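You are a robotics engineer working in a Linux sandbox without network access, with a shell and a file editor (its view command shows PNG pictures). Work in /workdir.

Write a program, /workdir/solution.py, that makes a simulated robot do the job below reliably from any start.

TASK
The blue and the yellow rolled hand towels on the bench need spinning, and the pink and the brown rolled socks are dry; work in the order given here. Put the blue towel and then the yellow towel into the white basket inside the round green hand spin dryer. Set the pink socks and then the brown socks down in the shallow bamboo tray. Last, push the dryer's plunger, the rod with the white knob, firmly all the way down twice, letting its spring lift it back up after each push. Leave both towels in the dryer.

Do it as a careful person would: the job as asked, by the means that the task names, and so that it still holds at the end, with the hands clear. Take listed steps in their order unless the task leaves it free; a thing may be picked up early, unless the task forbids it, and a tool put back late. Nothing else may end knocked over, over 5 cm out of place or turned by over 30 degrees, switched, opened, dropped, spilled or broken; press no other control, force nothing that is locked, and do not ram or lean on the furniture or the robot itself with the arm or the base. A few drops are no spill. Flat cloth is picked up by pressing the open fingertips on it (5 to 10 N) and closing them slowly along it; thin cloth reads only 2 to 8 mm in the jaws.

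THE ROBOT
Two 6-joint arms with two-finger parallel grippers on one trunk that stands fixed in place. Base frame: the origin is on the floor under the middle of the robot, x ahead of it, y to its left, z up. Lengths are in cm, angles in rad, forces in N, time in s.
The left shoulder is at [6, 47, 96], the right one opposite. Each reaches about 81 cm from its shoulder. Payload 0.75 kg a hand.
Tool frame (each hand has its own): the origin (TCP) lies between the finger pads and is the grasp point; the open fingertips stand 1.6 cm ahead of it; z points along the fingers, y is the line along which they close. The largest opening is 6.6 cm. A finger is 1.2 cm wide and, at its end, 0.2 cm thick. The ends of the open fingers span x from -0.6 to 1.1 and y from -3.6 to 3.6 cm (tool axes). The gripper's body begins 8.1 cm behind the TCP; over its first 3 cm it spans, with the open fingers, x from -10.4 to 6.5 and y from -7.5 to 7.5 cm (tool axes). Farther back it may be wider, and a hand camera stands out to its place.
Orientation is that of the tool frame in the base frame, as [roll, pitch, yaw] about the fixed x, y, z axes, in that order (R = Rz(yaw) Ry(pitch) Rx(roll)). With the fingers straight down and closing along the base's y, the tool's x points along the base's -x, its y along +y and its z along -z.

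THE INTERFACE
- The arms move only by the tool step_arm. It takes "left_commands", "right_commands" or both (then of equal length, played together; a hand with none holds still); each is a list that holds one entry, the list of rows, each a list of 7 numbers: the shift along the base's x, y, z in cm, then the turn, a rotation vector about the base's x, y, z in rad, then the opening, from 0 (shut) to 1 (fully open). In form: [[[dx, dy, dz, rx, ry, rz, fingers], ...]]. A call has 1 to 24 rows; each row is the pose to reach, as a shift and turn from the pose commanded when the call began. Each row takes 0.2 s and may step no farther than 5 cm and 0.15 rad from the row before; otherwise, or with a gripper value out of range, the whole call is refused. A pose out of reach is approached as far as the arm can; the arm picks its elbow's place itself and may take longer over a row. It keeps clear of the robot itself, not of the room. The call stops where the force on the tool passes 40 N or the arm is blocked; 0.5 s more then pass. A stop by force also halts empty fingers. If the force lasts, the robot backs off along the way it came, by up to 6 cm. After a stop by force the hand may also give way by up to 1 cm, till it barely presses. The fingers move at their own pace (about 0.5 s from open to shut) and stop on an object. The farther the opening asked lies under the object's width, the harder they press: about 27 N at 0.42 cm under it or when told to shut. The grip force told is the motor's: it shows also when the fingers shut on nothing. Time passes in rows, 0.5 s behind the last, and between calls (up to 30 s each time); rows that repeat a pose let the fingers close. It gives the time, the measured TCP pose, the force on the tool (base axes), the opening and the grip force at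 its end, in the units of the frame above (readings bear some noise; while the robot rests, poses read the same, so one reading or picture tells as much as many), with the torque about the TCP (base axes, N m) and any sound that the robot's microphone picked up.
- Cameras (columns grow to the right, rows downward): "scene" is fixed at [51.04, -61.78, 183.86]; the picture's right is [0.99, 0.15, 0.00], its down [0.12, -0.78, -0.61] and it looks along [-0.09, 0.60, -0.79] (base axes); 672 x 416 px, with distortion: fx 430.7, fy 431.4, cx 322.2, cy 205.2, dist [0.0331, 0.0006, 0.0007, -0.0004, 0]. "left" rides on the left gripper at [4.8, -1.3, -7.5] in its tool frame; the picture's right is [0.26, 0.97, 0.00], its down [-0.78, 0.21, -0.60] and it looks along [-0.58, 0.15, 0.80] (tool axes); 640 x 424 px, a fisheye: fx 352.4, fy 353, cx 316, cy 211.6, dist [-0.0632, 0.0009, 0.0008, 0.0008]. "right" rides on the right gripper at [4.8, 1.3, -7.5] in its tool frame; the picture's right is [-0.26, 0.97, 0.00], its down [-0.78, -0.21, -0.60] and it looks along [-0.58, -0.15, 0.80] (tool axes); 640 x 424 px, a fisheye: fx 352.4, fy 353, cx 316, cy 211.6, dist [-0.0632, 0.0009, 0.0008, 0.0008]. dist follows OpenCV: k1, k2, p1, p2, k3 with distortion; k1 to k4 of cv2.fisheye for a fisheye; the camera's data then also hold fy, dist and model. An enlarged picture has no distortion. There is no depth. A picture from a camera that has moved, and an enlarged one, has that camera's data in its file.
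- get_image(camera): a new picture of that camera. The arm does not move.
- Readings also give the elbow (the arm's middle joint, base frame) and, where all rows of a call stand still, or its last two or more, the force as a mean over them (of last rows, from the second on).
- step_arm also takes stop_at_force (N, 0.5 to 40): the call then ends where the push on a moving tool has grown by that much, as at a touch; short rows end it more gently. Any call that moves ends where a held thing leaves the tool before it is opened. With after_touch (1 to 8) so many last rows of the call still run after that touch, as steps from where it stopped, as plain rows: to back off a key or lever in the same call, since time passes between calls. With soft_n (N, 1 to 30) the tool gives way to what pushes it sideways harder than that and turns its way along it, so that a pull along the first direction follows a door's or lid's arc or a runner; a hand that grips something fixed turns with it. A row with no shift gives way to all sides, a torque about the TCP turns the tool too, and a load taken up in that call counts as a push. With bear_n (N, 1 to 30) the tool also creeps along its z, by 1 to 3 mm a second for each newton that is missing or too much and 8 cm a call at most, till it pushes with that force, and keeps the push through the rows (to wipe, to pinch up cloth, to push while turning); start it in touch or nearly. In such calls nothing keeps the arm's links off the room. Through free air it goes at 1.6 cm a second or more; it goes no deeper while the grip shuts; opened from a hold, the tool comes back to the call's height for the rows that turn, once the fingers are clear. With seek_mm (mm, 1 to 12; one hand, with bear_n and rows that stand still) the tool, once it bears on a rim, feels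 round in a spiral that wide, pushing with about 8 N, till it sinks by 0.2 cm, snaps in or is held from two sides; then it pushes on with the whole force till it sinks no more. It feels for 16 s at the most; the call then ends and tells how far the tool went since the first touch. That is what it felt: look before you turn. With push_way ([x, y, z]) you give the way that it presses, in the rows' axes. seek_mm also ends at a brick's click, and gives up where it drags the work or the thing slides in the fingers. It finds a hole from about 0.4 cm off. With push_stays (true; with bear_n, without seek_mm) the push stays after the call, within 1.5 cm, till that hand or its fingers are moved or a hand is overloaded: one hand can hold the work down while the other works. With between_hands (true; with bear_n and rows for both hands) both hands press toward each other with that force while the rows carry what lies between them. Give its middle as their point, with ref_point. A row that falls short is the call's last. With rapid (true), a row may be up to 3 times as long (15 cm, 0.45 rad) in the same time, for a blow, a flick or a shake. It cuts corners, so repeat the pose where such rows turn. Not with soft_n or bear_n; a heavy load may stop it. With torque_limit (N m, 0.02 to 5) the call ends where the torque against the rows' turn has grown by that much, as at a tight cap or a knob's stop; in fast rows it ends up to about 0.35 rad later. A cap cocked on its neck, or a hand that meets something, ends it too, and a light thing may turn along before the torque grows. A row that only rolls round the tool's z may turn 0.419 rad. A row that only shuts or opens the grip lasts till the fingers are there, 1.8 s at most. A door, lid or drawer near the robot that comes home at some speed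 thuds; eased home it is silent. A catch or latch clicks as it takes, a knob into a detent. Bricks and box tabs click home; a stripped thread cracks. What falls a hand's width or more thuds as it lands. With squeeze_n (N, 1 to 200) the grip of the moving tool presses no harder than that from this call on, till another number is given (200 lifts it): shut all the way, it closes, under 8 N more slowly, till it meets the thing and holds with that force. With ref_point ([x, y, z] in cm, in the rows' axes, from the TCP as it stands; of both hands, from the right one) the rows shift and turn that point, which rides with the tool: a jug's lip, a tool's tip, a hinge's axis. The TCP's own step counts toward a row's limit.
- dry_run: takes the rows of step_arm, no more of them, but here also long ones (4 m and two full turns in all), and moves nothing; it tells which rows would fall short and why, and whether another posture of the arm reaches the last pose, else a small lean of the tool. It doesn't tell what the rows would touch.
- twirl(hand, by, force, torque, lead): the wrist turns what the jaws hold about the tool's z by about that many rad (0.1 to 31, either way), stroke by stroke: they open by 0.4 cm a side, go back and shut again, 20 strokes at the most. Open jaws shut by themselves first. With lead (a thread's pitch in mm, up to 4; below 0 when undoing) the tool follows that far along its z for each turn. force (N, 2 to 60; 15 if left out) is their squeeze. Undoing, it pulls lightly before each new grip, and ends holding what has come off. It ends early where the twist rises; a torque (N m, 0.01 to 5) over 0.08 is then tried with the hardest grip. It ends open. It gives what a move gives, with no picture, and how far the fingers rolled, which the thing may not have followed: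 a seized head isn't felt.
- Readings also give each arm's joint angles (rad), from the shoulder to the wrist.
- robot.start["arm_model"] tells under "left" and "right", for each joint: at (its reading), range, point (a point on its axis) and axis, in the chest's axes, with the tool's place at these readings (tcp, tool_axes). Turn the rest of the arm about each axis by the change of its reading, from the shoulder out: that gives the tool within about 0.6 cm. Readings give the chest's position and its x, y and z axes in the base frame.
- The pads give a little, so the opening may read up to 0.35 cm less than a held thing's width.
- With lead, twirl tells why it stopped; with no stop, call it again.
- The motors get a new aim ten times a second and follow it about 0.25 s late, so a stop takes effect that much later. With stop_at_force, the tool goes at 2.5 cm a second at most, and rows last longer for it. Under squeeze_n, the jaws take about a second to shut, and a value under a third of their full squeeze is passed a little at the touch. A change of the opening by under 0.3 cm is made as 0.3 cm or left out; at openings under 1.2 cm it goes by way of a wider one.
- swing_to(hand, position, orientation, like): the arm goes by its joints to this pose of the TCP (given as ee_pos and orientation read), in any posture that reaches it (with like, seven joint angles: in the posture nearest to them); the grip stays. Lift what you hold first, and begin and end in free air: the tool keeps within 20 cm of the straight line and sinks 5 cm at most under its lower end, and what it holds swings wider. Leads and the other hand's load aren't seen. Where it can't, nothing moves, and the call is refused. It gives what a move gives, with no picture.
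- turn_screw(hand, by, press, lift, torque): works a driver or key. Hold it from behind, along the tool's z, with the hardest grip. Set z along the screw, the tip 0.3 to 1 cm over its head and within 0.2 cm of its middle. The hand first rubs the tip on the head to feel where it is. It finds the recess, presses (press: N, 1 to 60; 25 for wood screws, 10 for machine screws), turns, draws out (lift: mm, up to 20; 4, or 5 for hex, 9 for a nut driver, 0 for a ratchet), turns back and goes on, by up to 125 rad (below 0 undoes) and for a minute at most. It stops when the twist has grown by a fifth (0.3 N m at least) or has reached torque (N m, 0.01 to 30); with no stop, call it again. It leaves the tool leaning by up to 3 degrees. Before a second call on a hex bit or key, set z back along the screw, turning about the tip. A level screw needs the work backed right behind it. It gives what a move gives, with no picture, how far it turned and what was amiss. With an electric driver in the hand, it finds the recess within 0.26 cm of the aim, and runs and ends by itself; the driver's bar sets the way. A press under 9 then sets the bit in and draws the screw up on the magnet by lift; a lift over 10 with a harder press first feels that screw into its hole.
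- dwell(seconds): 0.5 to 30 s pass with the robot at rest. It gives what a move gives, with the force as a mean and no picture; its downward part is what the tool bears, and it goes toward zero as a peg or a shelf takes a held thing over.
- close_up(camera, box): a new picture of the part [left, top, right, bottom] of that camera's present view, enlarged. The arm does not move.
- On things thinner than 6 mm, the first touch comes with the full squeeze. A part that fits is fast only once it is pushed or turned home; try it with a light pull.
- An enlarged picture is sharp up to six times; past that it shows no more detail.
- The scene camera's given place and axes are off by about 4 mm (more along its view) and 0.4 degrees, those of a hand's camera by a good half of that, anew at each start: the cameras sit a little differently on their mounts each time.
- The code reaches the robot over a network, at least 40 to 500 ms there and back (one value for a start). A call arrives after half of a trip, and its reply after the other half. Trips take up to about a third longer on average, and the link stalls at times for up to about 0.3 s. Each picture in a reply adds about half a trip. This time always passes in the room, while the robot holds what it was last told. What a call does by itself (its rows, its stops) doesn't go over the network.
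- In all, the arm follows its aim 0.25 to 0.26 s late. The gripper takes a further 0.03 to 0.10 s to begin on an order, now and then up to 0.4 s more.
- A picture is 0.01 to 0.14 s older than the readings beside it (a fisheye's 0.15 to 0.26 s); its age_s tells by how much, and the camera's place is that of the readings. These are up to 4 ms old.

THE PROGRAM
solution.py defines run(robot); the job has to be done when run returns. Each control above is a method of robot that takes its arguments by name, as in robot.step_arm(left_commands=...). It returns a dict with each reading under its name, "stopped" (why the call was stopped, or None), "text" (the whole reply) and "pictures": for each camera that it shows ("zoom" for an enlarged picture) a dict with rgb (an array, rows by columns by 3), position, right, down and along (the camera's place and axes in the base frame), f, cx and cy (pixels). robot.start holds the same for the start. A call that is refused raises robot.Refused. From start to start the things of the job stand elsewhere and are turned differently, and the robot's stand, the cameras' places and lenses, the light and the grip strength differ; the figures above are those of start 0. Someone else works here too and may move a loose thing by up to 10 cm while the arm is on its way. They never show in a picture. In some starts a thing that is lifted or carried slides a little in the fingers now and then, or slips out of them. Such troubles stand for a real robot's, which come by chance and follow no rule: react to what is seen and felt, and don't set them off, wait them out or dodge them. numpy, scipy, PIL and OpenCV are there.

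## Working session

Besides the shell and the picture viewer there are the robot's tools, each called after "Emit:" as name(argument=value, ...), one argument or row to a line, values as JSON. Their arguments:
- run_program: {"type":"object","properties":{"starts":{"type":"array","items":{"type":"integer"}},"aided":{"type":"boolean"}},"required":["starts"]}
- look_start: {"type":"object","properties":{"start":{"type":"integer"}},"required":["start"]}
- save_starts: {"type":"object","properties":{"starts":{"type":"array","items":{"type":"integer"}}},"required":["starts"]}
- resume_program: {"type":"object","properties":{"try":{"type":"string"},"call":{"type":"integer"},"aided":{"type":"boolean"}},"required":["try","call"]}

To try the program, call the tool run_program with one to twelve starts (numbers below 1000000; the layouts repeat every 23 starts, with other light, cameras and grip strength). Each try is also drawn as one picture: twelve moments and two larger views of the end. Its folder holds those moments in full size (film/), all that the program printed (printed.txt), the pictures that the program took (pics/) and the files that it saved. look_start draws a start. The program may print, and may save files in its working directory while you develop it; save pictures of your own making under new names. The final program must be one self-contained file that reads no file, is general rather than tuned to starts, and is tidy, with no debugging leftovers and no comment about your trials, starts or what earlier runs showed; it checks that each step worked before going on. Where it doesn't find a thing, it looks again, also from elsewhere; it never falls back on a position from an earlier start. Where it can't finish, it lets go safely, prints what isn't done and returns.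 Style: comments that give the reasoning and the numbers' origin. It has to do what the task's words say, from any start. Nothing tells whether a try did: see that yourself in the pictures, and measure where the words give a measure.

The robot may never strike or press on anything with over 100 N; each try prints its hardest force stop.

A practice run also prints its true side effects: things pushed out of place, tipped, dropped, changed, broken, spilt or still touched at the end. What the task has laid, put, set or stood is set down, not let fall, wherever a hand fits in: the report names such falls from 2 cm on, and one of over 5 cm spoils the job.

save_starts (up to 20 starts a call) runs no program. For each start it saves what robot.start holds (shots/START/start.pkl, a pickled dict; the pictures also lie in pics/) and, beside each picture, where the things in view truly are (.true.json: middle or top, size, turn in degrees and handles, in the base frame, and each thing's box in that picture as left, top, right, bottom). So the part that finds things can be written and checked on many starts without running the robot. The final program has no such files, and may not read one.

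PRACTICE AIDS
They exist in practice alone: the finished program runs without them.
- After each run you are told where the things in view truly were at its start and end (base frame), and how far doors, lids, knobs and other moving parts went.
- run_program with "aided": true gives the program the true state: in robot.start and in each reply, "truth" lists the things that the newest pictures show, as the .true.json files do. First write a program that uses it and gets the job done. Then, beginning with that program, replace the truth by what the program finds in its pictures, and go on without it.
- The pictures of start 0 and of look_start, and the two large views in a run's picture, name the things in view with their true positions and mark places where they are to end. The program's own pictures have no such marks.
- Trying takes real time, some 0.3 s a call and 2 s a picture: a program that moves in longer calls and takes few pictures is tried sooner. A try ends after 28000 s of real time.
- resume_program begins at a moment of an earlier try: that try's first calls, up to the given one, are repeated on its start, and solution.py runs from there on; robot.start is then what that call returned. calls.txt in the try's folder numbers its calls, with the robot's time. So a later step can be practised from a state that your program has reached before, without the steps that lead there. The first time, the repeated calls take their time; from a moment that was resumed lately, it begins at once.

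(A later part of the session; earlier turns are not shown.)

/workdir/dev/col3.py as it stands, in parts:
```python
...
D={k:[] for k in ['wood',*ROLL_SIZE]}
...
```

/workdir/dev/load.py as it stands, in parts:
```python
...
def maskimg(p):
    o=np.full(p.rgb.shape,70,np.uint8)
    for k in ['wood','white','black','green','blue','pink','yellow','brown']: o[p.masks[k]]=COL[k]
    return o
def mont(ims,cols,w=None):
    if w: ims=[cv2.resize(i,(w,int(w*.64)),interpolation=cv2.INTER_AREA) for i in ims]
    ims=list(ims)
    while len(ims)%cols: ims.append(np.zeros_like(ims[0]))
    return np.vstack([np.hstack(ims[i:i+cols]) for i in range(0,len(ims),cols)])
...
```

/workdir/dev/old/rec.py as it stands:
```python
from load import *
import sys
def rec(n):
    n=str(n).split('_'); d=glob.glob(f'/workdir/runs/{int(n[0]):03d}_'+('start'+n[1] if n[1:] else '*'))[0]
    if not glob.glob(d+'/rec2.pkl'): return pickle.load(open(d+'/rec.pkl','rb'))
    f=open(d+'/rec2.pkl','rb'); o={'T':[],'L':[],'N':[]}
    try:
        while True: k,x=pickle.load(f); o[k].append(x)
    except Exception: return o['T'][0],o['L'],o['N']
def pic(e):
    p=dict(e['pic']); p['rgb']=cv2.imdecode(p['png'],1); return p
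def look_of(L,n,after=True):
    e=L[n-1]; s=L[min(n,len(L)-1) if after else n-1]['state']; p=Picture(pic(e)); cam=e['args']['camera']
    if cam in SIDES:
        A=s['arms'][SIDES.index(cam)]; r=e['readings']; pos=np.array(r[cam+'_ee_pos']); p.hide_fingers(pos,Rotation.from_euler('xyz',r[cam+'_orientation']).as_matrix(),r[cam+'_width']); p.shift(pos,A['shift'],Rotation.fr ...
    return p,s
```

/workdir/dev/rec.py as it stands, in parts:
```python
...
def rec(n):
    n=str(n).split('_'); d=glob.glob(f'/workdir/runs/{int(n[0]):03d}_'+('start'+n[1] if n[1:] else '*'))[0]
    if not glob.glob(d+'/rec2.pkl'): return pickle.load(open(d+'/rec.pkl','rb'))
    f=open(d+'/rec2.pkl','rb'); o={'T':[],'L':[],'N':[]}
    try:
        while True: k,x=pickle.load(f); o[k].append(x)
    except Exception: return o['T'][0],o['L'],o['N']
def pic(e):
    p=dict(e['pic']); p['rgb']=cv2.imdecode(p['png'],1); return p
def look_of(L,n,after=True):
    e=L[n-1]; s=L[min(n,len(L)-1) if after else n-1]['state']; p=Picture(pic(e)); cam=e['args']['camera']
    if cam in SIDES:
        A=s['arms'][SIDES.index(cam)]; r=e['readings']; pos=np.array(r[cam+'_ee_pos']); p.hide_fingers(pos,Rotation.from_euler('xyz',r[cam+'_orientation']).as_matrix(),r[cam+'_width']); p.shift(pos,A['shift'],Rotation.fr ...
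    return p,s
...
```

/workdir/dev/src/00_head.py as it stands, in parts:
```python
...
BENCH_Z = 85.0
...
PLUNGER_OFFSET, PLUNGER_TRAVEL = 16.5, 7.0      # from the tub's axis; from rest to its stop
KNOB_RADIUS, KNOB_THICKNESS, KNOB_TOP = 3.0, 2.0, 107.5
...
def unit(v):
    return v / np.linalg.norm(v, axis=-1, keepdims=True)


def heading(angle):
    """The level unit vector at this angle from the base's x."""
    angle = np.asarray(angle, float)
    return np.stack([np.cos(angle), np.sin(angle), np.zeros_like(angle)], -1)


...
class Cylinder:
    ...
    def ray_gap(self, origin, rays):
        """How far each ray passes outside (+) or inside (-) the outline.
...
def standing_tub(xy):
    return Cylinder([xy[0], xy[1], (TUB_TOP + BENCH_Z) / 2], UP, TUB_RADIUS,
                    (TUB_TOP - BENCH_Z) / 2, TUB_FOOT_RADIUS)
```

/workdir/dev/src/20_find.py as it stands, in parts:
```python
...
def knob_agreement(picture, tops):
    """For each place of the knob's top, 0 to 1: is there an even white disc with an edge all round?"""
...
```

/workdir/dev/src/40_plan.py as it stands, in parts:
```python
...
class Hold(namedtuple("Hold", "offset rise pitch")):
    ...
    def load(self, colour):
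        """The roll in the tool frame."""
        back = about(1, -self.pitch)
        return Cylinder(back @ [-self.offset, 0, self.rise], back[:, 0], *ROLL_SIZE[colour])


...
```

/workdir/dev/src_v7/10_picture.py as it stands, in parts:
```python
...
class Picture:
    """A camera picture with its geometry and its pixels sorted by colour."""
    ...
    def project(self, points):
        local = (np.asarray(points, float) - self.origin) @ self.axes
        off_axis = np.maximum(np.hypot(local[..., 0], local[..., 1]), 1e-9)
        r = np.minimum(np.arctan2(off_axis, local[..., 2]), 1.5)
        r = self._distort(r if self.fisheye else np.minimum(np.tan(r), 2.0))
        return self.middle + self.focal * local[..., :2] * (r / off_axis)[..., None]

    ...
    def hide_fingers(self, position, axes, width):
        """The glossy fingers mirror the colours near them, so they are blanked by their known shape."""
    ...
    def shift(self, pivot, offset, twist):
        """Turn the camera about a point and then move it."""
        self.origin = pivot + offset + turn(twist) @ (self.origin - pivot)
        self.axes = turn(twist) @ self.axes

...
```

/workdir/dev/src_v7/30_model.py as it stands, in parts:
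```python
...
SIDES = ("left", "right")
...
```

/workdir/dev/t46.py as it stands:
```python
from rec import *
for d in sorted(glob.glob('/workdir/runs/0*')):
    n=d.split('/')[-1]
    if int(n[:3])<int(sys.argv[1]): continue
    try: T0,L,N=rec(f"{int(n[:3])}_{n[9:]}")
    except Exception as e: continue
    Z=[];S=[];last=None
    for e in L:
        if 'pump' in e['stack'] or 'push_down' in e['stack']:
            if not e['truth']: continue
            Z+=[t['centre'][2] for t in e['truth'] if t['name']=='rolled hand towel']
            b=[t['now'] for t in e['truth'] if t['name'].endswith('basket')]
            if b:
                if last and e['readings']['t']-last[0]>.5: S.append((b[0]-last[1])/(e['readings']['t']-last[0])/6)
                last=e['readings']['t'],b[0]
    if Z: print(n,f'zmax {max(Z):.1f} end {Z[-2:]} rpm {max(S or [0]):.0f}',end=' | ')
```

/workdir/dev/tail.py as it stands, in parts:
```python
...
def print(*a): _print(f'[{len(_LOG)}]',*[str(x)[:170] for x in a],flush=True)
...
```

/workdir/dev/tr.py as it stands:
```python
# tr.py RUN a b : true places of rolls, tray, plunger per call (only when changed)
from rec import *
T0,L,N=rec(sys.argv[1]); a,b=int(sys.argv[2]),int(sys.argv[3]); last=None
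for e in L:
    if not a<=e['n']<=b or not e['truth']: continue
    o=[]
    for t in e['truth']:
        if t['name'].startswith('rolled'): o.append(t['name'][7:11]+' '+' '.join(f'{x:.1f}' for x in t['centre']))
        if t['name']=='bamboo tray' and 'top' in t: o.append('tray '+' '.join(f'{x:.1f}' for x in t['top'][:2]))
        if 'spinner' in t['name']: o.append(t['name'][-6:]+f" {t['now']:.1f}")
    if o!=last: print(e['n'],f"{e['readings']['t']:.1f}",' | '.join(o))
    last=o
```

```bash
cd /workdir/dev; python3 r.py 28_119 104 162 | grep -v press_down; python3 tr.py 28_103 140 151; python3 t46.py 28; python3 t52.py 28; python3 r.py 28_105 45 66 v
```

```text
104 191s put_down/glance/scene_picture tray(51.78 24.80 1.55)
105 191s put_down/look/hand_picture l shift -0.1 0.8 0.0 twist 1.9 -0.1 1.5 pi(52.1 20.0)
106 194s lay_down/travel_to/travel lx3 at 51.8 27.2 92.7 w2.4 F 2 -2 5
107 195s lay_down/settle_at/move_to lx4 at 51.8 26.9 88.7 w2.4 F 3 -1 6
108 196s put_down/lay_down/set_fingers lx1 at 51.8 26.9 88.6 w6.5 F -3 2 4
109 198s put_down/lay_down/move_to lx5 at 51.9 27.2 92.6 w6.5 F -0 0 -8
110 201s travel/travel_to/travel lx6 at 51.2 24.4 110.5 w6.5 F 2 -2 -4
111 201s inspect/look/hand_picture l shift 0.3 0.7 0.0 twist 0.7 -0.2 1.7 pi(51.9 19.4) br(51.5 26.4) unsure= tray(51.75 26.00 1.57)
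112 201s locate/glance/scene_picture
113 201s pump/glance/scene_picture
114 207s travel/go_home/travel lx13 at 42.8 39.4 114.1 w6.5 F 14 -5 6
115 210s travel/go_home/travel lx12 at 30.2 47.6 115.9 w6.5 F 10 -0 5
116 213s travel/travel_to/travel rx11 at 39.6 -37.2 113.8 w6.6 F -14 -4 -10
117 213s find_knob/look/hand_picture r shift -1.0 -1.2 0.0 twist -0.4 1.6 0.1 ye(36.9 -20.9) bl(43.7 -20.4)
118 217s pump/push_down/set_fingers rx1 at 39.6 -37.3 113.8 w0.0 F -4 -2 -1
119 219s push_down/settle_at/move_to rx4 at 39.3 -38.3 110.5 w0.0 F 15 3 9
127 234s pump/settle_at/move_to rx9 at 39.9 -37.7 112.9 w0.0 F -15 -4 -13
128 235s _run_code/pump/set_fingers rx1 at 39.9 -37.5 113.0 w6.6 F -11 -4 -10
129 235s find_knob/look/hand_picture r shift -1.1 -1.2 0.0 twist -0.3 1.6 0.2 ye(45.0 -18.9)
130 239s pump/push_down/set_fingers rx1 at 39.9 -37.5 112.9 w0.0 F -6 -3 -6
131 240s push_down/settle_at/move_to rx3 at 39.4 -38.3 110.6 w0.0 F 15 5 9
139 256s pump/settle_at/move_to rx9 at 39.8 -37.9 112.8 w0.0 F -15 -4 -13
140 257s _run_code/pump/set_fingers rx1 at 39.8 -37.8 112.8 w6.6 F -14 -4 -11
141 257s find_knob/look/hand_picture r shift -1.0 -1.5 0.0 twist 0.0 1.4 0.7 ye(45.6 -20.8)
142 259s _run_code/recover/set_fingers lx1 at 30.0 47.6 115.9 w6.5 F -0 -0 -1
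143 260s _run_code/recover/set_fingers rx1 at 39.8 -38.1 112.9 w6.6 F -10 -3 -8
144 261s _run_code/recover/move_to rx1 at 39.8 -38.1 112.8 w6.6 F -10 -3 -7
145 261s pump/glance/scene_picture
146 264s travel/travel_to/travel rx9 at 34.6 -39.6 130.3 w6.6 F 0 -1 -12
147 264s inspect/look/hand_picture r shift -0.8 -1.0 0.0 twist -0.5 2.6 -1.5 ye(45.5 -19.6)
148 268s travel/travel_to/travel rx8 at 39.9 -37.1 113.9 w6.6 F 2 2 7
149 268s find_knob/look/hand_picture r shift -0.9 -1.7 0.0 twist 0.2 2.0 0.5 ye(45.6 -20.2)
150 270s _run_code/recover/set_fingers lx1 at 30.0 47.6 115.9 w6.5 F -0 -0 0
151 270s _run_code/recover/set_fingers rx1 at 39.8 -37.9 113.7 w6.6 F 2 1 8
152 271s _run_code/recover/move_to rx1 at 39.8 -37.9 113.7 w6.6 F 2 0 6
153 271s pump/glance/scene_picture
154 273s travel/travel_to/travel rx1 at 40.2 -37.3 114.1 w6.6 F -14 -6 -12
155 273s find_knob/look/hand_picture r shift -0.8 -2.1 0.0 twist 0.6 2.2 0.2 ye(45.5 -17.4)
156 275s _run_code/recover/set_fingers lx1 at 30.0 47.6 115.9 w6.5 F -0 0 -0
157 276s _run_code/recover/set_fingers rx1 at 40.3 -37.7 114.2 w6.6 F -9 -2 -6
158 277s _run_code/recover/move_to rx1 at 40.3 -37.7 114.2 w6.6 F -8 -3 -5
159 277s pump/glance/scene_picture
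160 279s travel/travel_to/travel rx1 at 40.4 -37.3 114.1 w6.6 F -15 -6 -14
161 279s find_knob/look/hand_picture r shift -0.9 -2.1 0.0 twist 0.6 2.1 0.0 ye(45.4 -17.6)
162 281s _run_code/recover/set_fingers lx1 at 30.0 47.6 115.9 w6.5 F 0 -1 -1
140 245.9 hand 45.7 -11.7 92.1 | hand 44.1 1.3 92.2 | sock 56.8 34.5 88.3 | tray 57.0 40.0 | sock 57.9 42.8 88.3 | lunger 6.2 | basket 34165.0
141 246.9 hand 48.9 0.6 92.1 | hand 43.4 -11.2 92.2 | sock 56.8 34.5 88.3 | tray 57.0 40.0 | sock 57.9 42.8 88.3 | lunger 6.7 | basket 35738.1
142 248.0 hand 39.7 -7.8 92.1 | hand 51.0 -1.6 92.1 | sock 56.8 34.5 88.3 | tray 57.0 40.0 | sock 57.9 42.8 88.3 | lunger 7.0 | basket 37307.6
143 249.0 hand 51.4 -3.9 92.1 | hand 40.0 -6.7 92.1 | sock 56.8 34.5 88.3 | tray 57.0 40.0 | sock 57.9 42.8 88.3 | lunger 7.0 | basket 38543.1
144 250.2 hand 48.7 -9.4 92.1 | hand 41.6 -1.2 92.1 | sock 56.8 34.5 88.3 | tray 57.0 40.0 | sock 57.9 42.8 88.3 | lunger 5.5 | basket 39550.5
145 252.6 hand 41.4 -8.2 92.1 | hand 49.2 -1.2 92.1 | sock 56.8 34.5 88.3 | tray 57.0 40.0 | sock 57.9 42.8 88.3 | lunger -0.0 | basket 40536.9
146 253.9 hand 49.4 -1.6 92.1 | hand 42.0 -8.9 92.1 | sock 56.8 34.5 88.3 | tray 57.0 40.0 | sock 57.9 42.8 88.3 | lunger -0.0 | basket 40720.1
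147 253.9 hand 48.9 -1.2 92.1 | hand 42.5 -9.4 92.1 | sock 56.8 34.5 88.3 | tray 57.0 40.0 | sock 57.9 42.8 88.3 | lunger -0.0 | basket 40727.5
148 253.9 hand 46.6 0.0 92.1 | hand 45.0 -10.3 92.1 | sock 56.8 34.5 88.3 | tray 57.0 40.0 | sock 57.9 42.8 88.3 | lunger -0.0 | basket 40756.2
149 260.2 hand 46.1 0.1 92.1 | hand 45.6 -10.3 92.1 | sock 56.8 34.5 88.3 | tray 57.0 40.0 | sock 57.9 42.8 88.3 | lunger -0.0 | basket 40762.7
151 266.3 hand 46.1 0.1 92.1 | hand 45.6 -10.3 92.1 | sock 56.8 34.5 88.3 | tray 57.0 40.0 | sock 57.9 42.8 88.3 | lunger -0.0
028_start102 zmax 92.2 end [92.1, 92.1] rpm 329 | 028_start103 zmax 92.2 end [92.1, 92.1] rpm 314 | 028_start105 zmax 92.2 end [92.1, 92.1] rpm 292 | 028_start108 zmax 92.2 end [92.1, 92.1] rpm 315 | 028_start109 zmax 92.2 end [92.1, 92.1] rpm 350 | 028_start119 zmax 92.2 end [92.1, 92.1] rpm 327 | 028_start120 zmax 92.2 end [92.1, 92.1] rpm 326 | 028_start122 zmax 92.2 end [92.1, 92.1] rpm 337 | 028_start135 zmax 92.2 end [92.1, 92.1] rpm 312 | 028_start138 zmax 92.2 end [92.1, 92.1] rpm 323 | 028_start73 zmax 92.2 end [92.1, 92.1] rpm 310 | 028_start88 zmax 92.2 end [92.1, 92.1] rpm 322 | 028_start102 max7.0 off-0.2 prog1.19/-3N end35/+9N | max7.0 off-0.2 prog1.19/+2N end33/+7N
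028_start103 max7.0 off-0.3 prog1.41/+1N end14/-15N STOP | max7.0 off-0.3 prog1.28/+1N end15/-13N STOP
028_start105 max6.8 off-0.1 prog1.36/+4N end17/-15N STOP | max7.0 off-0.0 prog1.04/+3N end16/-18N STOP
028_start108 max7.0 off+0.3 prog0.57/+1N end17/-15N STOP | max7.0 off+0.4 prog0.60/+1N end15/-17N STOP
028_start109 max7.0 off-0.1 prog0.49/-0N end34/+10N | max7.0 off-0.1 prog1.01/-1N end36/+10N
028_start119 max7.0 off-0.2 prog1.34/+3N end13/-15N STOP | max7.0 off-0.2 prog1.32/+1N end14/-13N STOP
028_start120 max7.0 off-0.1 prog1.11/+1N end39/+11N | max7.0 off-0.1 prog1.31/-0N end12/-14N STOP
028_start122 max7.0 off-0.1 prog1.42/+2N end10/-20N STOP | max7.0 off-0.2 prog1.32/+1N end10/-14N STOP
028_start135 max7.0 off-0.0 prog0.80/+1N end12/-18N STOP | max7.0 off-0.0 prog0.90/+1N end36/+11N
028_start138 max7.0 off-0.3 prog1.52/-1N end16/-13N STOP | max7.0 off-0.4 prog1.62/+1N end16/-13N STOP
028_start73 max6.9 off-0.2 prog1.56/+5N end19/-15N STOP | max6.8 off-0.2 prog1.03/+2N end19/-15N STOP
028_start88 max6.9 off-0.2 prog1.17/+3N end18/-16N STOP | max7.0 off-0.2 prog1.40/+3N end16/-18N STOP
45 89s travel/go_home/travel rx20 at 29.0 -47.7 115.9 w6.6 F 12 1 9
46 93s travel/travel_to/travel lx14 at 60.8 21.8 94.7 w6.6 F -23 9 -3
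47 93s look_again/look/hand_picture l shift -0.2 0.8 0.0 twist 2.2 -0.0 -0.5 ye(63.4 16.4)
      plan_grasp c0.4 0.00 -0.08 0.24 0.21 -0.46 pos 63.2 16.6 87.3
48 95s deliver/pick/move_to lx4 at 61.9 17.7 91.9 w6.6 F -24 12 -2
49 95s look_again/look/hand_picture l shift -0.2 0.8 0.0 twist 2.5 0.3 -0.4 ye(63.4 16.4)
      plan_grasp c0.4 0.00 -0.08 0.21 0.21 -0.46 pos 63.3 16.5 87.3
50 97s close_on/settle_at/move_to lx5 at 63.3 16.6 87.4 w6.6 F -26 12 1
51 100s pick/close_on/set_fingers lx1 at 63.4 16.3 87.4 w1.6 F 8 -4 4
52 102s pick/close_on/move_to lx6 at 60.3 19.9 94.4 w1.5 F 26 -12 -0
      plan_release c7.8 -2.19 -2.78 2.01 0.24 -0.56 -0.14 pos 38.1 -12.7 92.8
      plan_relay c5.8 -12.00 3.67 0.51 -0.17 -0.34 0.49 -0.15 1.08 -0.84 pos 37.0 16.4 87.6
53 108s travel/travel_to/travel lx14 at 37.0 -11.5 110.1 w1.5 F -16 24 -10
54 108s put_down/glance/scene_picture
55 108s put_down/look/hand_picture l shift -0.1 0.9 0.0 twist 1.0 0.1 -0.7
      plan_release c8.6 -2.23 -3.01 2.08 0.25 -0.57 -0.12 pos 38.0 -13.0 92.8
56 113s lay_down/travel_to/travel lx10 at 38.9 -12.2 96.8 w1.5 F -14 23 -5
57 114s lay_down/settle_at/move_to lx5 at 38.6 -12.5 93.8 w1.5 F -8 13 -5 STOP
58 116s _run_code/recover/set_fingers rx1 at 28.7 -47.7 115.9 w6.6 F -2 -1 -1
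59 116s _run_code/recover/set_fingers lx1 at 38.6 -12.5 94.0 w1.5 F -8 10 -4
60 118s _run_code/recover/move_to lx1 at 38.6 -12.5 94.0 w1.5 F -6 8 -4
      plan_release c9.2 -2.29 -2.72 2.02 0.22 -0.57 0.20 pos 38.0 -12.7 92.8
      plan_relay c3.3 -12.00 1.65 -2.41 0.21 -0.54 0.41 -0.23 -0.07 0.81 pos 36.6 14.2 87.6
61 122s travel/travel_to/travel lx8 at 37.4 -11.7 109.8 w1.5 F 19 -29 9
62 122s put_down/glance/scene_picture
63 122s put_down/look/hand_picture l shift -0.1 1.0 0.0 twist 1.1 0.2 -0.6
      plan_release c9.5 -2.29 -2.69 2.03 0.22 -0.57 0.24 pos 38.0 -12.6 92.8
64 128s lay_down/travel_to/travel lx9 at 38.7 -12.3 98.2 w1.5 F -9 16 -2
65 130s lay_down/settle_at/move_to lx6 at 38.5 -12.0 92.8 w1.5 F 20 -24 3
66 131s lay_down/settle_at/move_to lx2 at 38.4 -12.0 92.8 w1.5 F -13 31 -6
```

```bash
cd /workdir/dev; cat > t54.py <<'E'
# t54.py RUN... : knob scores in find_knob looks, with running tones
from rec import *
ims=[]
for R in sys.argv[1:]:
    T0,L,N=rec(R); tones={k:[] for k in ('scene','left','right')}; o=R
    for e in L[:-1]:
        if 'pic' not in e: continue
        cam=e['args']['camera']; p=Picture(pic(e),tones[cam])
        if 'find_knob' not in e['stack']: continue
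        s=L[e['n']]['state']; A=s['arms'][SIDES.index(cam)]; r=e['readings']; pos=np.array(r[cam+'_ee_pos']); p.hide_fingers(pos,Rotation.from_euler('xyz',r[cam+'_orientation']).as_matrix(),r[cam+'_width']); p.shift(pos,A['shift'],Rotation.from_matrix(A['twist']).as_rotvec())
        top=np.append(s['tub'][:2],KNOB_TOP)+PLUNGER_OFFSET*heading(s['plunger']); line=np.arange(-4,4.1,.25)
        places=top+np.stack(np.meshgrid(line,line,0),-1).reshape(-1,3); sc=knob_agreement(p,places); o+=f" {e['n']}:{sc.max():.2f}"
        im=p.rgb[...,::-1].copy()
        for k in (1,): cv2.polylines(im,[p.project(places[sc.argmax()]+3*k*heading(np.arange(33)*np.pi/16)).round().astype(np.int32)],True,(0,0,255),1)
        cv2.putText(im,f"{e['n']} {sc.max():.2f}",(5,25),0,.8,(0,0,255),2); ims+=[im,maskimg(p)]
    print(o)
cv2.imwrite('a.png',mont(ims[:8],4,480))
E
python3 t54.py 28_119 28_138 28_108 28_109 28_103 28_102 28_135 28_120 28_122 28_105 28_73 28_88
```

```text
28_119 117:0.99 129:0.98 141:0.25 149:0.05 155:0.04 161:0.05 167:0.02 173:0.02 179:0.01
28_138 135:0.98 149:0.98 163:0.98
28_108 128:1.00 144:0.99 161:1.00
28_109 144:0.96 156:0.98 170:0.97
28_103 119:0.95 133:0.97 147:0.96
28_102 130:0.92 145:0.97 161:0.97
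28_135 115:0.99 128:0.97 141:0.99
28_120 135:0.98 148:0.99 160:0.99
28_122 107:0.99 119:0.99 132:1.00
28_105 126:0.99 138:1.00 151:0.99
28_73 108:0.99 120:0.99 132:0.99
28_88 111:0.99 124:0.99 138:0.99
```

View /workdir/dev/a.png

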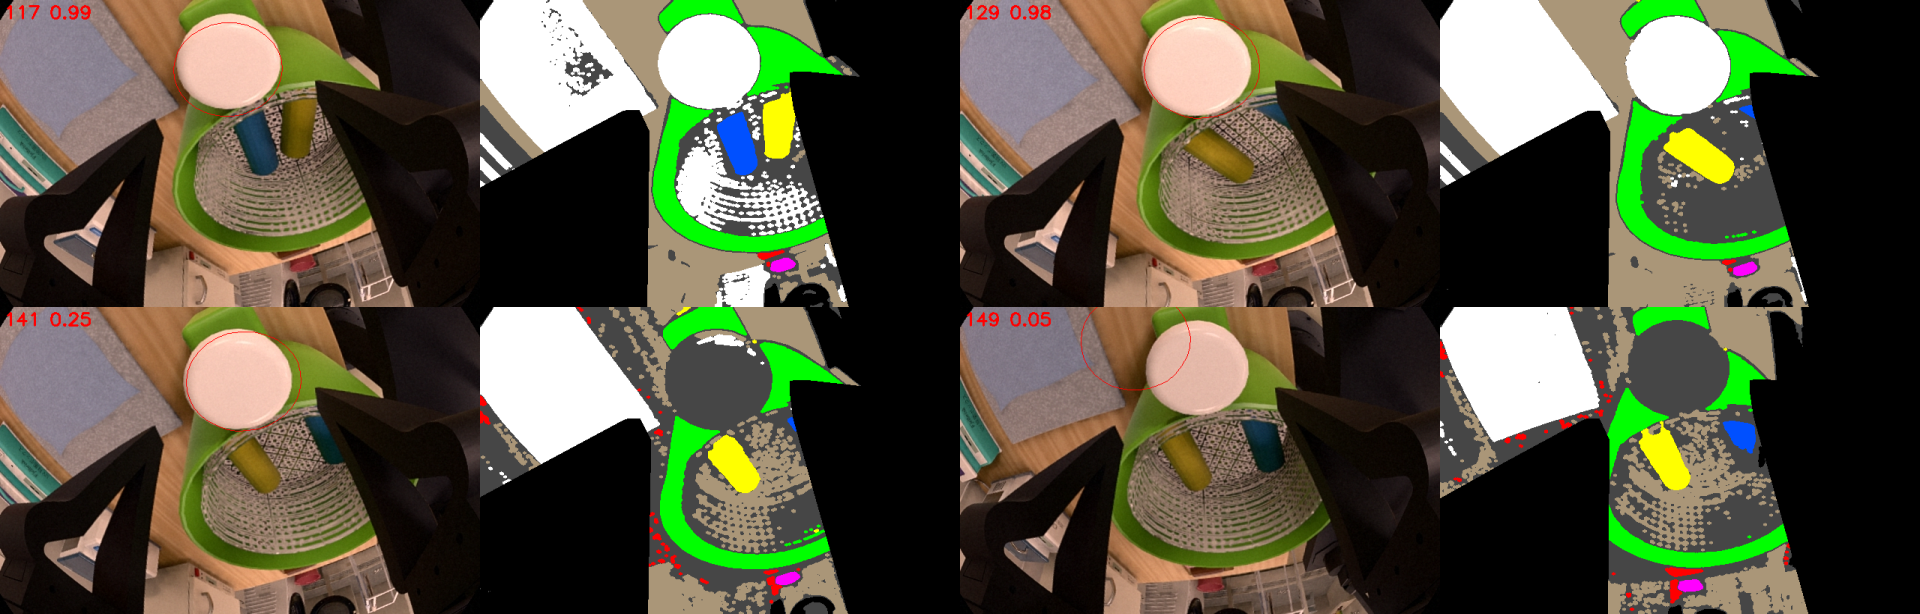

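```bash
cd /workdir/dev; cat > t55.py <<'E'
# tones: present rule against a rule by geometry; cache all to tones.pkl
from rec import *
GR=np.stack(np.meshgrid(np.arange(44,68,1.0),np.arange(-50,26,1.0),BENCH_Z),-1).reshape(-1,3)
def geo(p,image,tub):
    pts=GR
    rays=unit(pts-p.origin)
    keep=rays[:,2]<-0.4
    if tub is not None: keep&=tub.ray_gap(p.origin,rays)>2
    px=np.round(p.project(pts[keep])).astype(int); px=px[((px>=0)&(px<p.size)).all(1)]
    if len(px)<50: return None
    c=image[px[:,1],px[:,0]]; h,s,v=cv2.cvtColor(c[None],cv2.COLOR_RGB2HSV)[0].T
    w=(h>12)&(h<50)&(s>.2)&(s<.75)&(v>.25)&(v<.97)
    if w.sum()<50: return None
    r,g,b=np.median(c[w],0); return r,g/r,b/r,w.sum(),w.mean()
O={}
for d in sorted(glob.glob('/workdir/runs/0*')):
    n=d.split('/')[-1]
    if int(n[:3])<13 or int(n[:3]) in (20,21,22,23,24,25,27): continue
    try: T0,L,N=rec(f"{int(n[:3])}_{n[9:]}")
    except Exception as e: continue
    for e in L:
        if 'pic' not in e: continue
        cam=e['args']['camera']; t=[]; p=Picture(pic(e),t); s=e['state']
        image=cv2.GaussianBlur(p.rgb.astype(np.float32)/255,(0,0),1.0)
        O.setdefault((n,cam),[]).append((e['n'],t[0] if t else None,geo(p,image,None if s['tub'] is None else standing_tub(s['tub']))))
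pickle.dump(O,open('tones.pkl','wb'))
E
time python3 t55.py; cat > t56.py <<'E'
import pickle,numpy as np
np.set_printoptions(precision=3,suppress=True,linewidth=200)
O=pickle.load(open('tones.pkl','rb')); R=[]
for k,v in O.items():
    a=np.array([x[1] for x in v if x[1]]); g=np.array([x[2] for x in v if x[2]])
    if len(a)<2 or len(g)<2: print('few',k,len(v),len(a),len(g)); continue
    R.append((np.abs(np.median(a,0)-np.median(g,0)[:3])[1:].max(),k,len(v),len(a),len(g),np.median(a,0),np.median(g,0)[:3],a.std(0),g.std(0)[:3]))
R.sort(key=lambda r:-r[0])
for r in R[:14]: print(*r[1:])
for cam in ('scene','left','right'):
    S=[r for r in R if r[1][1]==cam]; print(cam,len(S),'mean diff',np.mean([r[6]-r[5] for r in S],0),'sd old',np.mean([r[7] for r in S],0),'sd geo',np.mean([r[8] for r in S],0),'range',np.min([r[6] for r in S],0),np.max([r[6] for r in S],0))
for x in O['028_start119','right']: print(x[0],x[1] and np.array(x[1]),x[2] and np.array(x[2]))
E
python3 t56.py
```

```text
few ('015_start66', 'left') 1 1 1
('028_start119', 'right') 21 21 18 [0.566 0.829 0.635] [0.627 0.673 0.414] [0.095 0.063 0.073] [0.055 0.011 0.031]
('018_start92', 'left') 14 14 12 [0.593 0.795 0.576] [0.48  0.774 0.466] [0.045 0.006 0.026] [0.041 0.011 0.036]
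('026_start86', 'right') 19 19 13 [0.706 0.792 0.602] [0.689 0.758 0.492] [0.089 0.035 0.06 ] [0.121 0.008 0.048]
('026_start92', 'right') 19 16 13 [0.408 0.823 0.595] [0.363 0.777 0.486] [0.03  0.036 0.068] [0.046 0.009 0.038]
('014_start22', 'left') 14 14 11 [0.584 0.795 0.582] [0.492 0.775 0.488] [0.048 0.016 0.029] [0.03  0.006 0.022]
('017_start82', 'left') 17 17 11 [0.604 0.841 0.613] [0.471 0.824 0.521] [0.043 0.007 0.023] [0.048 0.009 0.044]
('015_start65', 'left') 14 14 13 [0.637 0.819 0.615] [0.538 0.807 0.527] [0.043 0.005 0.017] [0.061 0.009 0.035]
('018_start86', 'right') 12 12 6 [0.724 0.786 0.581] [0.7   0.75  0.496] [0.039 0.017 0.038] [0.09  0.006 0.012]
('017_start73', 'left') 12 12 11 [0.556 0.849 0.637] [0.49  0.829 0.554] [0.037 0.008 0.028] [0.049 0.012 0.041]
('018_start86', 'left') 16 16 8 [0.779 0.799 0.577] [0.64  0.79  0.493] [0.04  0.011 0.016] [0.087 0.022 0.084]
('018_start73', 'left') 12 12 10 [0.568 0.848 0.629] [0.475 0.826 0.546] [0.04  0.009 0.029] [0.052 0.017 0.05 ]
('028_start73', 'left') 12 12 12 [0.565 0.849 0.638] [0.471 0.833 0.556] [0.03  0.007 0.024] [0.048 0.013 0.04 ]
('018_start92', 'right') 13 11 11 [0.417 0.812 0.571] [0.368 0.776 0.49 ] [0.018 0.043 0.075] [0.043 0.01  0.043]
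('026_start86', 'left') 7 7 5 [0.753 0.801 0.569] [0.567 0.779 0.489] [0.074 0.01  0.03 ] [0.037 0.011 0.034]
scene 77 mean diff [-0.046 -0.002 -0.026] sd old [0.013 0.003 0.008] sd geo [0.02  0.005 0.014] range [0.46  0.774 0.5  ] [0.792 0.871 0.693]
left 76 mean diff [-0.071 -0.008 -0.047] sd old [0.044 0.006 0.019] sd geo [0.055 0.011 0.036] range [0.432 0.774 0.446] [0.77  0.877 0.655]
right 75 mean diff [-0.014 -0.007 -0.022] sd old [0.048 0.011 0.03 ] sd geo [0.054 0.012 0.042] range [0.363 0.673 0.414] [0.778 0.892 0.684]
8 [0.689 0.742 0.557] [  0.732   0.714   0.527 115.      0.191]
10 [0.713 0.695 0.479] [  0.565   0.67    0.396 268.      0.46 ]
12 [0.701 0.691 0.476] [  0.624   0.664   0.404 124.      0.343]
18 [0.746 0.699 0.484] [  0.63    0.667   0.4   301.      0.508]
20 [0.678 0.692 0.476] [  0.575   0.67    0.397 100.      0.472]
28 [0.455 0.831 0.647] None
35 [0.623 0.839 0.651] [ 0.787  0.684  0.471 81.     0.301]
56 [0.796 0.698 0.479] [  0.648   0.671   0.414 542.      0.741]
58 [0.726 0.706 0.488] [  0.578   0.67    0.406 286.      0.701]
64 [0.543 0.842 0.668] None
71 [0.562 0.842 0.648] None
117 [0.566 0.825 0.643] [  0.635   0.676   0.414 133.      0.275]
129 [0.579 0.825 0.628] [  0.663   0.67    0.41  143.      0.283]
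141 [0.54  0.83  0.635] [  0.623   0.672   0.416 169.      0.326]
147 [0.723 0.723 0.539] [  0.648   0.691   0.444 427.      0.501]
149 [0.5   0.829 0.638] [  0.568   0.679   0.414 142.      0.335]
155 [0.542 0.833 0.637] [  0.634   0.677   0.418 129.      0.317]
161 [0.559 0.832 0.632] [  0.648   0.673   0.411 123.      0.31 ]
167 [0.526 0.833 0.635] [  0.611   0.67    0.411 132.      0.341]
173 [0.533 0.831 0.635] [  0.617   0.676   0.415 134.      0.343]
179 [0.514 0.831 0.636] [  0.581   0.686   0.421 142.      0.359]
real	1m14.821s
user	1m11.518s
sys	0m5.689s
```

```bash
cd /workdir/dev; cat > t57.py <<'E'
# cache grid colours per picture
from rec import *
GR=np.stack(np.meshgrid(np.arange(44,68,.75),np.arange(-50,26,.75),BENCH_Z),-1).reshape(-1,3)
O={}
for d in sorted(glob.glob('/workdir/runs/0*')):
    n=d.split('/')[-1]
    if int(n[:3])<13 or int(n[:3]) in (20,21,22,23,24,25,27): continue
    try: T0,L,N=rec(f"{int(n[:3])}_{n[9:]}")
    except Exception as e: continue
    for e in L:
        if 'pic' not in e: continue
        cam=e['args']['camera']; t=[]; p=Picture(pic(e),t); s=e['state']
        image=cv2.GaussianBlur(p.rgb.astype(np.float32)/255,(0,0),1.0)
        rays=unit(GR-p.origin); keep=np.ones(len(GR),bool)
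        if s['tub'] is not None: keep&=standing_tub(s['tub']).ray_gap(p.origin,rays)>2
        px=np.round(p.project(GR[keep])).astype(int); k=((px>=0)&(px<p.size)).all(1); px=px[k]
        O.setdefault((n,cam),[]).append((e['n'],t[0] if t else None,image[px[:,1],px[:,0]],rays[keep][k][:,2]))
pickle.dump(O,open('grid.pkl','wb'))
E
time python3 t57.py; cat > t58.py <<'E'
import pickle,numpy as np,cv2
np.set_printoptions(precision=3,suppress=True,linewidth=200)
O=pickle.load(open('grid.pkl','rb'))
def geo(c,dz,steep,q,smax):
    c=c[dz<-steep]
    if len(c)<50: return None
    h,s,v=cv2.cvtColor(c[None],cv2.COLOR_RGB2HSV)[0].T
    w=(h>12)&(h<50)&(s>.2)&(s<smax)&(v>.25)&(v<.97)
    if w.sum()<100: return None
    w&=v>=np.quantile(v[w],q)
    r,g,b=np.median(c[w],0); return r,g/r,b/r
for steep,q,smax in ((.4,0,.75),(.4,.5,.75),(0,0,.75),(0,.5,.75),(.2,.5,.75),(.2,.3,.75),(.4,.7,.75)):
    R=[]
    for k,v in O.items():
        a=np.array([x[1] for x in v if x[1]]); g=np.array([y for y in (geo(x[2],x[3],steep,q,smax) for x in v) if y])
        if len(a)<2 or len(g)<2 or k==('028_start119','right'): continue
        R.append((k,np.median(g,0)-np.median(a,0),g.std(0),len(g)/len(v)))
    print(steep,q,smax)
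    for cam in ('scene','left','right'):
        S=[r for r in R if r[0][1]==cam]; D=np.array([r[1] for r in S]); print('  ',cam,'diff',np.median(D,0),'sd',D.std(0),'max',np.abs(D).max(0),'within',np.mean([r[2] for r in S],0),round(np.mean([r[3] for r in S]),2))
E
python3 t58.py
```

```text
0.4 0 0.75
   scene diff [-0.049 -0.003 -0.032] sd [0.034 0.006 0.025] max [0.127 0.018 0.072] within [0.02  0.005 0.013] 1.0
   left diff [-0.065 -0.007 -0.046] sd [0.033 0.006 0.024] max [0.179 0.024 0.105] within [0.055 0.011 0.036] 0.89
   right diff [-0.015 -0.002 -0.017] sd [0.023 0.011 0.032] max [0.059 0.043 0.108] within [0.054 0.011 0.042] 0.67
0.4 0.5 0.75
   scene diff [0.013 0.007 0.012] sd [0.035 0.008 0.026] max [0.152 0.028 0.086] within [0.023 0.005 0.013] 1.0
   left diff [ 0.003  0.003 -0.01 ] sd [0.04  0.006 0.023] max [0.124 0.019 0.065] within [0.057 0.01  0.03 ] 0.89
   right diff [0.026 0.006 0.011] sd [0.027 0.011 0.031] max [0.087 0.033 0.091] within [0.056 0.011 0.038] 0.67
0 0 0.75
   scene diff [-0.049 -0.003 -0.032] sd [0.034 0.006 0.025] max [0.127 0.018 0.072] within [0.02  0.005 0.013] 1.0
   left diff [-0.067 -0.007 -0.044] sd [0.034 0.006 0.023] max [0.18  0.024 0.105] within [0.055 0.01  0.036] 0.89
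   right diff [-0.013 -0.002 -0.016] sd [0.021 0.011 0.031] max [0.06  0.038 0.103] within [0.049 0.011 0.038] 0.72
0 0.5 0.75
   scene diff [0.013 0.007 0.012] sd [0.035 0.008 0.026] max [0.152 0.028 0.086] within [0.023 0.005 0.013] 1.0
   left diff [-0.002  0.002 -0.01 ] sd [0.041 0.006 0.024] max [0.124 0.017 0.065] within [0.056 0.01  0.03 ] 0.89
   right diff [0.04  0.007 0.013] sd [0.027 0.011 0.03 ] max [0.099 0.029 0.091] within [0.052 0.012 0.034] 0.72
0.2 0.5 0.75
   scene diff [0.013 0.007 0.012] sd [0.035 0.008 0.026] max [0.152 0.028 0.086] within [0.023 0.005 0.013] 1.0
   left diff [-0.002  0.002 -0.01 ] sd [0.041 0.006 0.024] max [0.124 0.017 0.065] within [0.056 0.01  0.03 ] 0.89
   right diff [0.04  0.007 0.013] sd [0.027 0.011 0.03 ] max [0.096 0.029 0.091] within [0.053 0.012 0.034] 0.72
0.2 0.3 0.75
   scene diff [-0.016  0.002 -0.011] sd [0.034 0.007 0.026] max [0.134 0.021 0.081] within [0.022 0.004 0.013] 1.0
   left diff [-0.032 -0.002 -0.025] sd [0.037 0.006 0.024] max [0.158 0.017 0.083] within [0.056 0.01  0.031] 0.89
   right diff [0.021 0.003 0.002] sd [0.024 0.011 0.031] max [0.068 0.032 0.098] within [0.051 0.011 0.036] 0.72
0.4 0.7 0.75
   scene diff [0.053 0.011 0.031] sd [0.039 0.008 0.026] max [0.179 0.031 0.092] within [0.024 0.005 0.012] 1.0
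   left diff [0.035 0.007 0.009] sd [0.039 0.007 0.023] max [0.121 0.03  0.062] within [0.057 0.011 0.029] 0.89
   right diff [0.049 0.012 0.024] sd [0.031 0.012 0.033] max [0.119 0.037 0.091] within [0.057 0.012 0.038] 0.67
real	1m9.903s
user	1m7.738s
sys	0m4.377s
```

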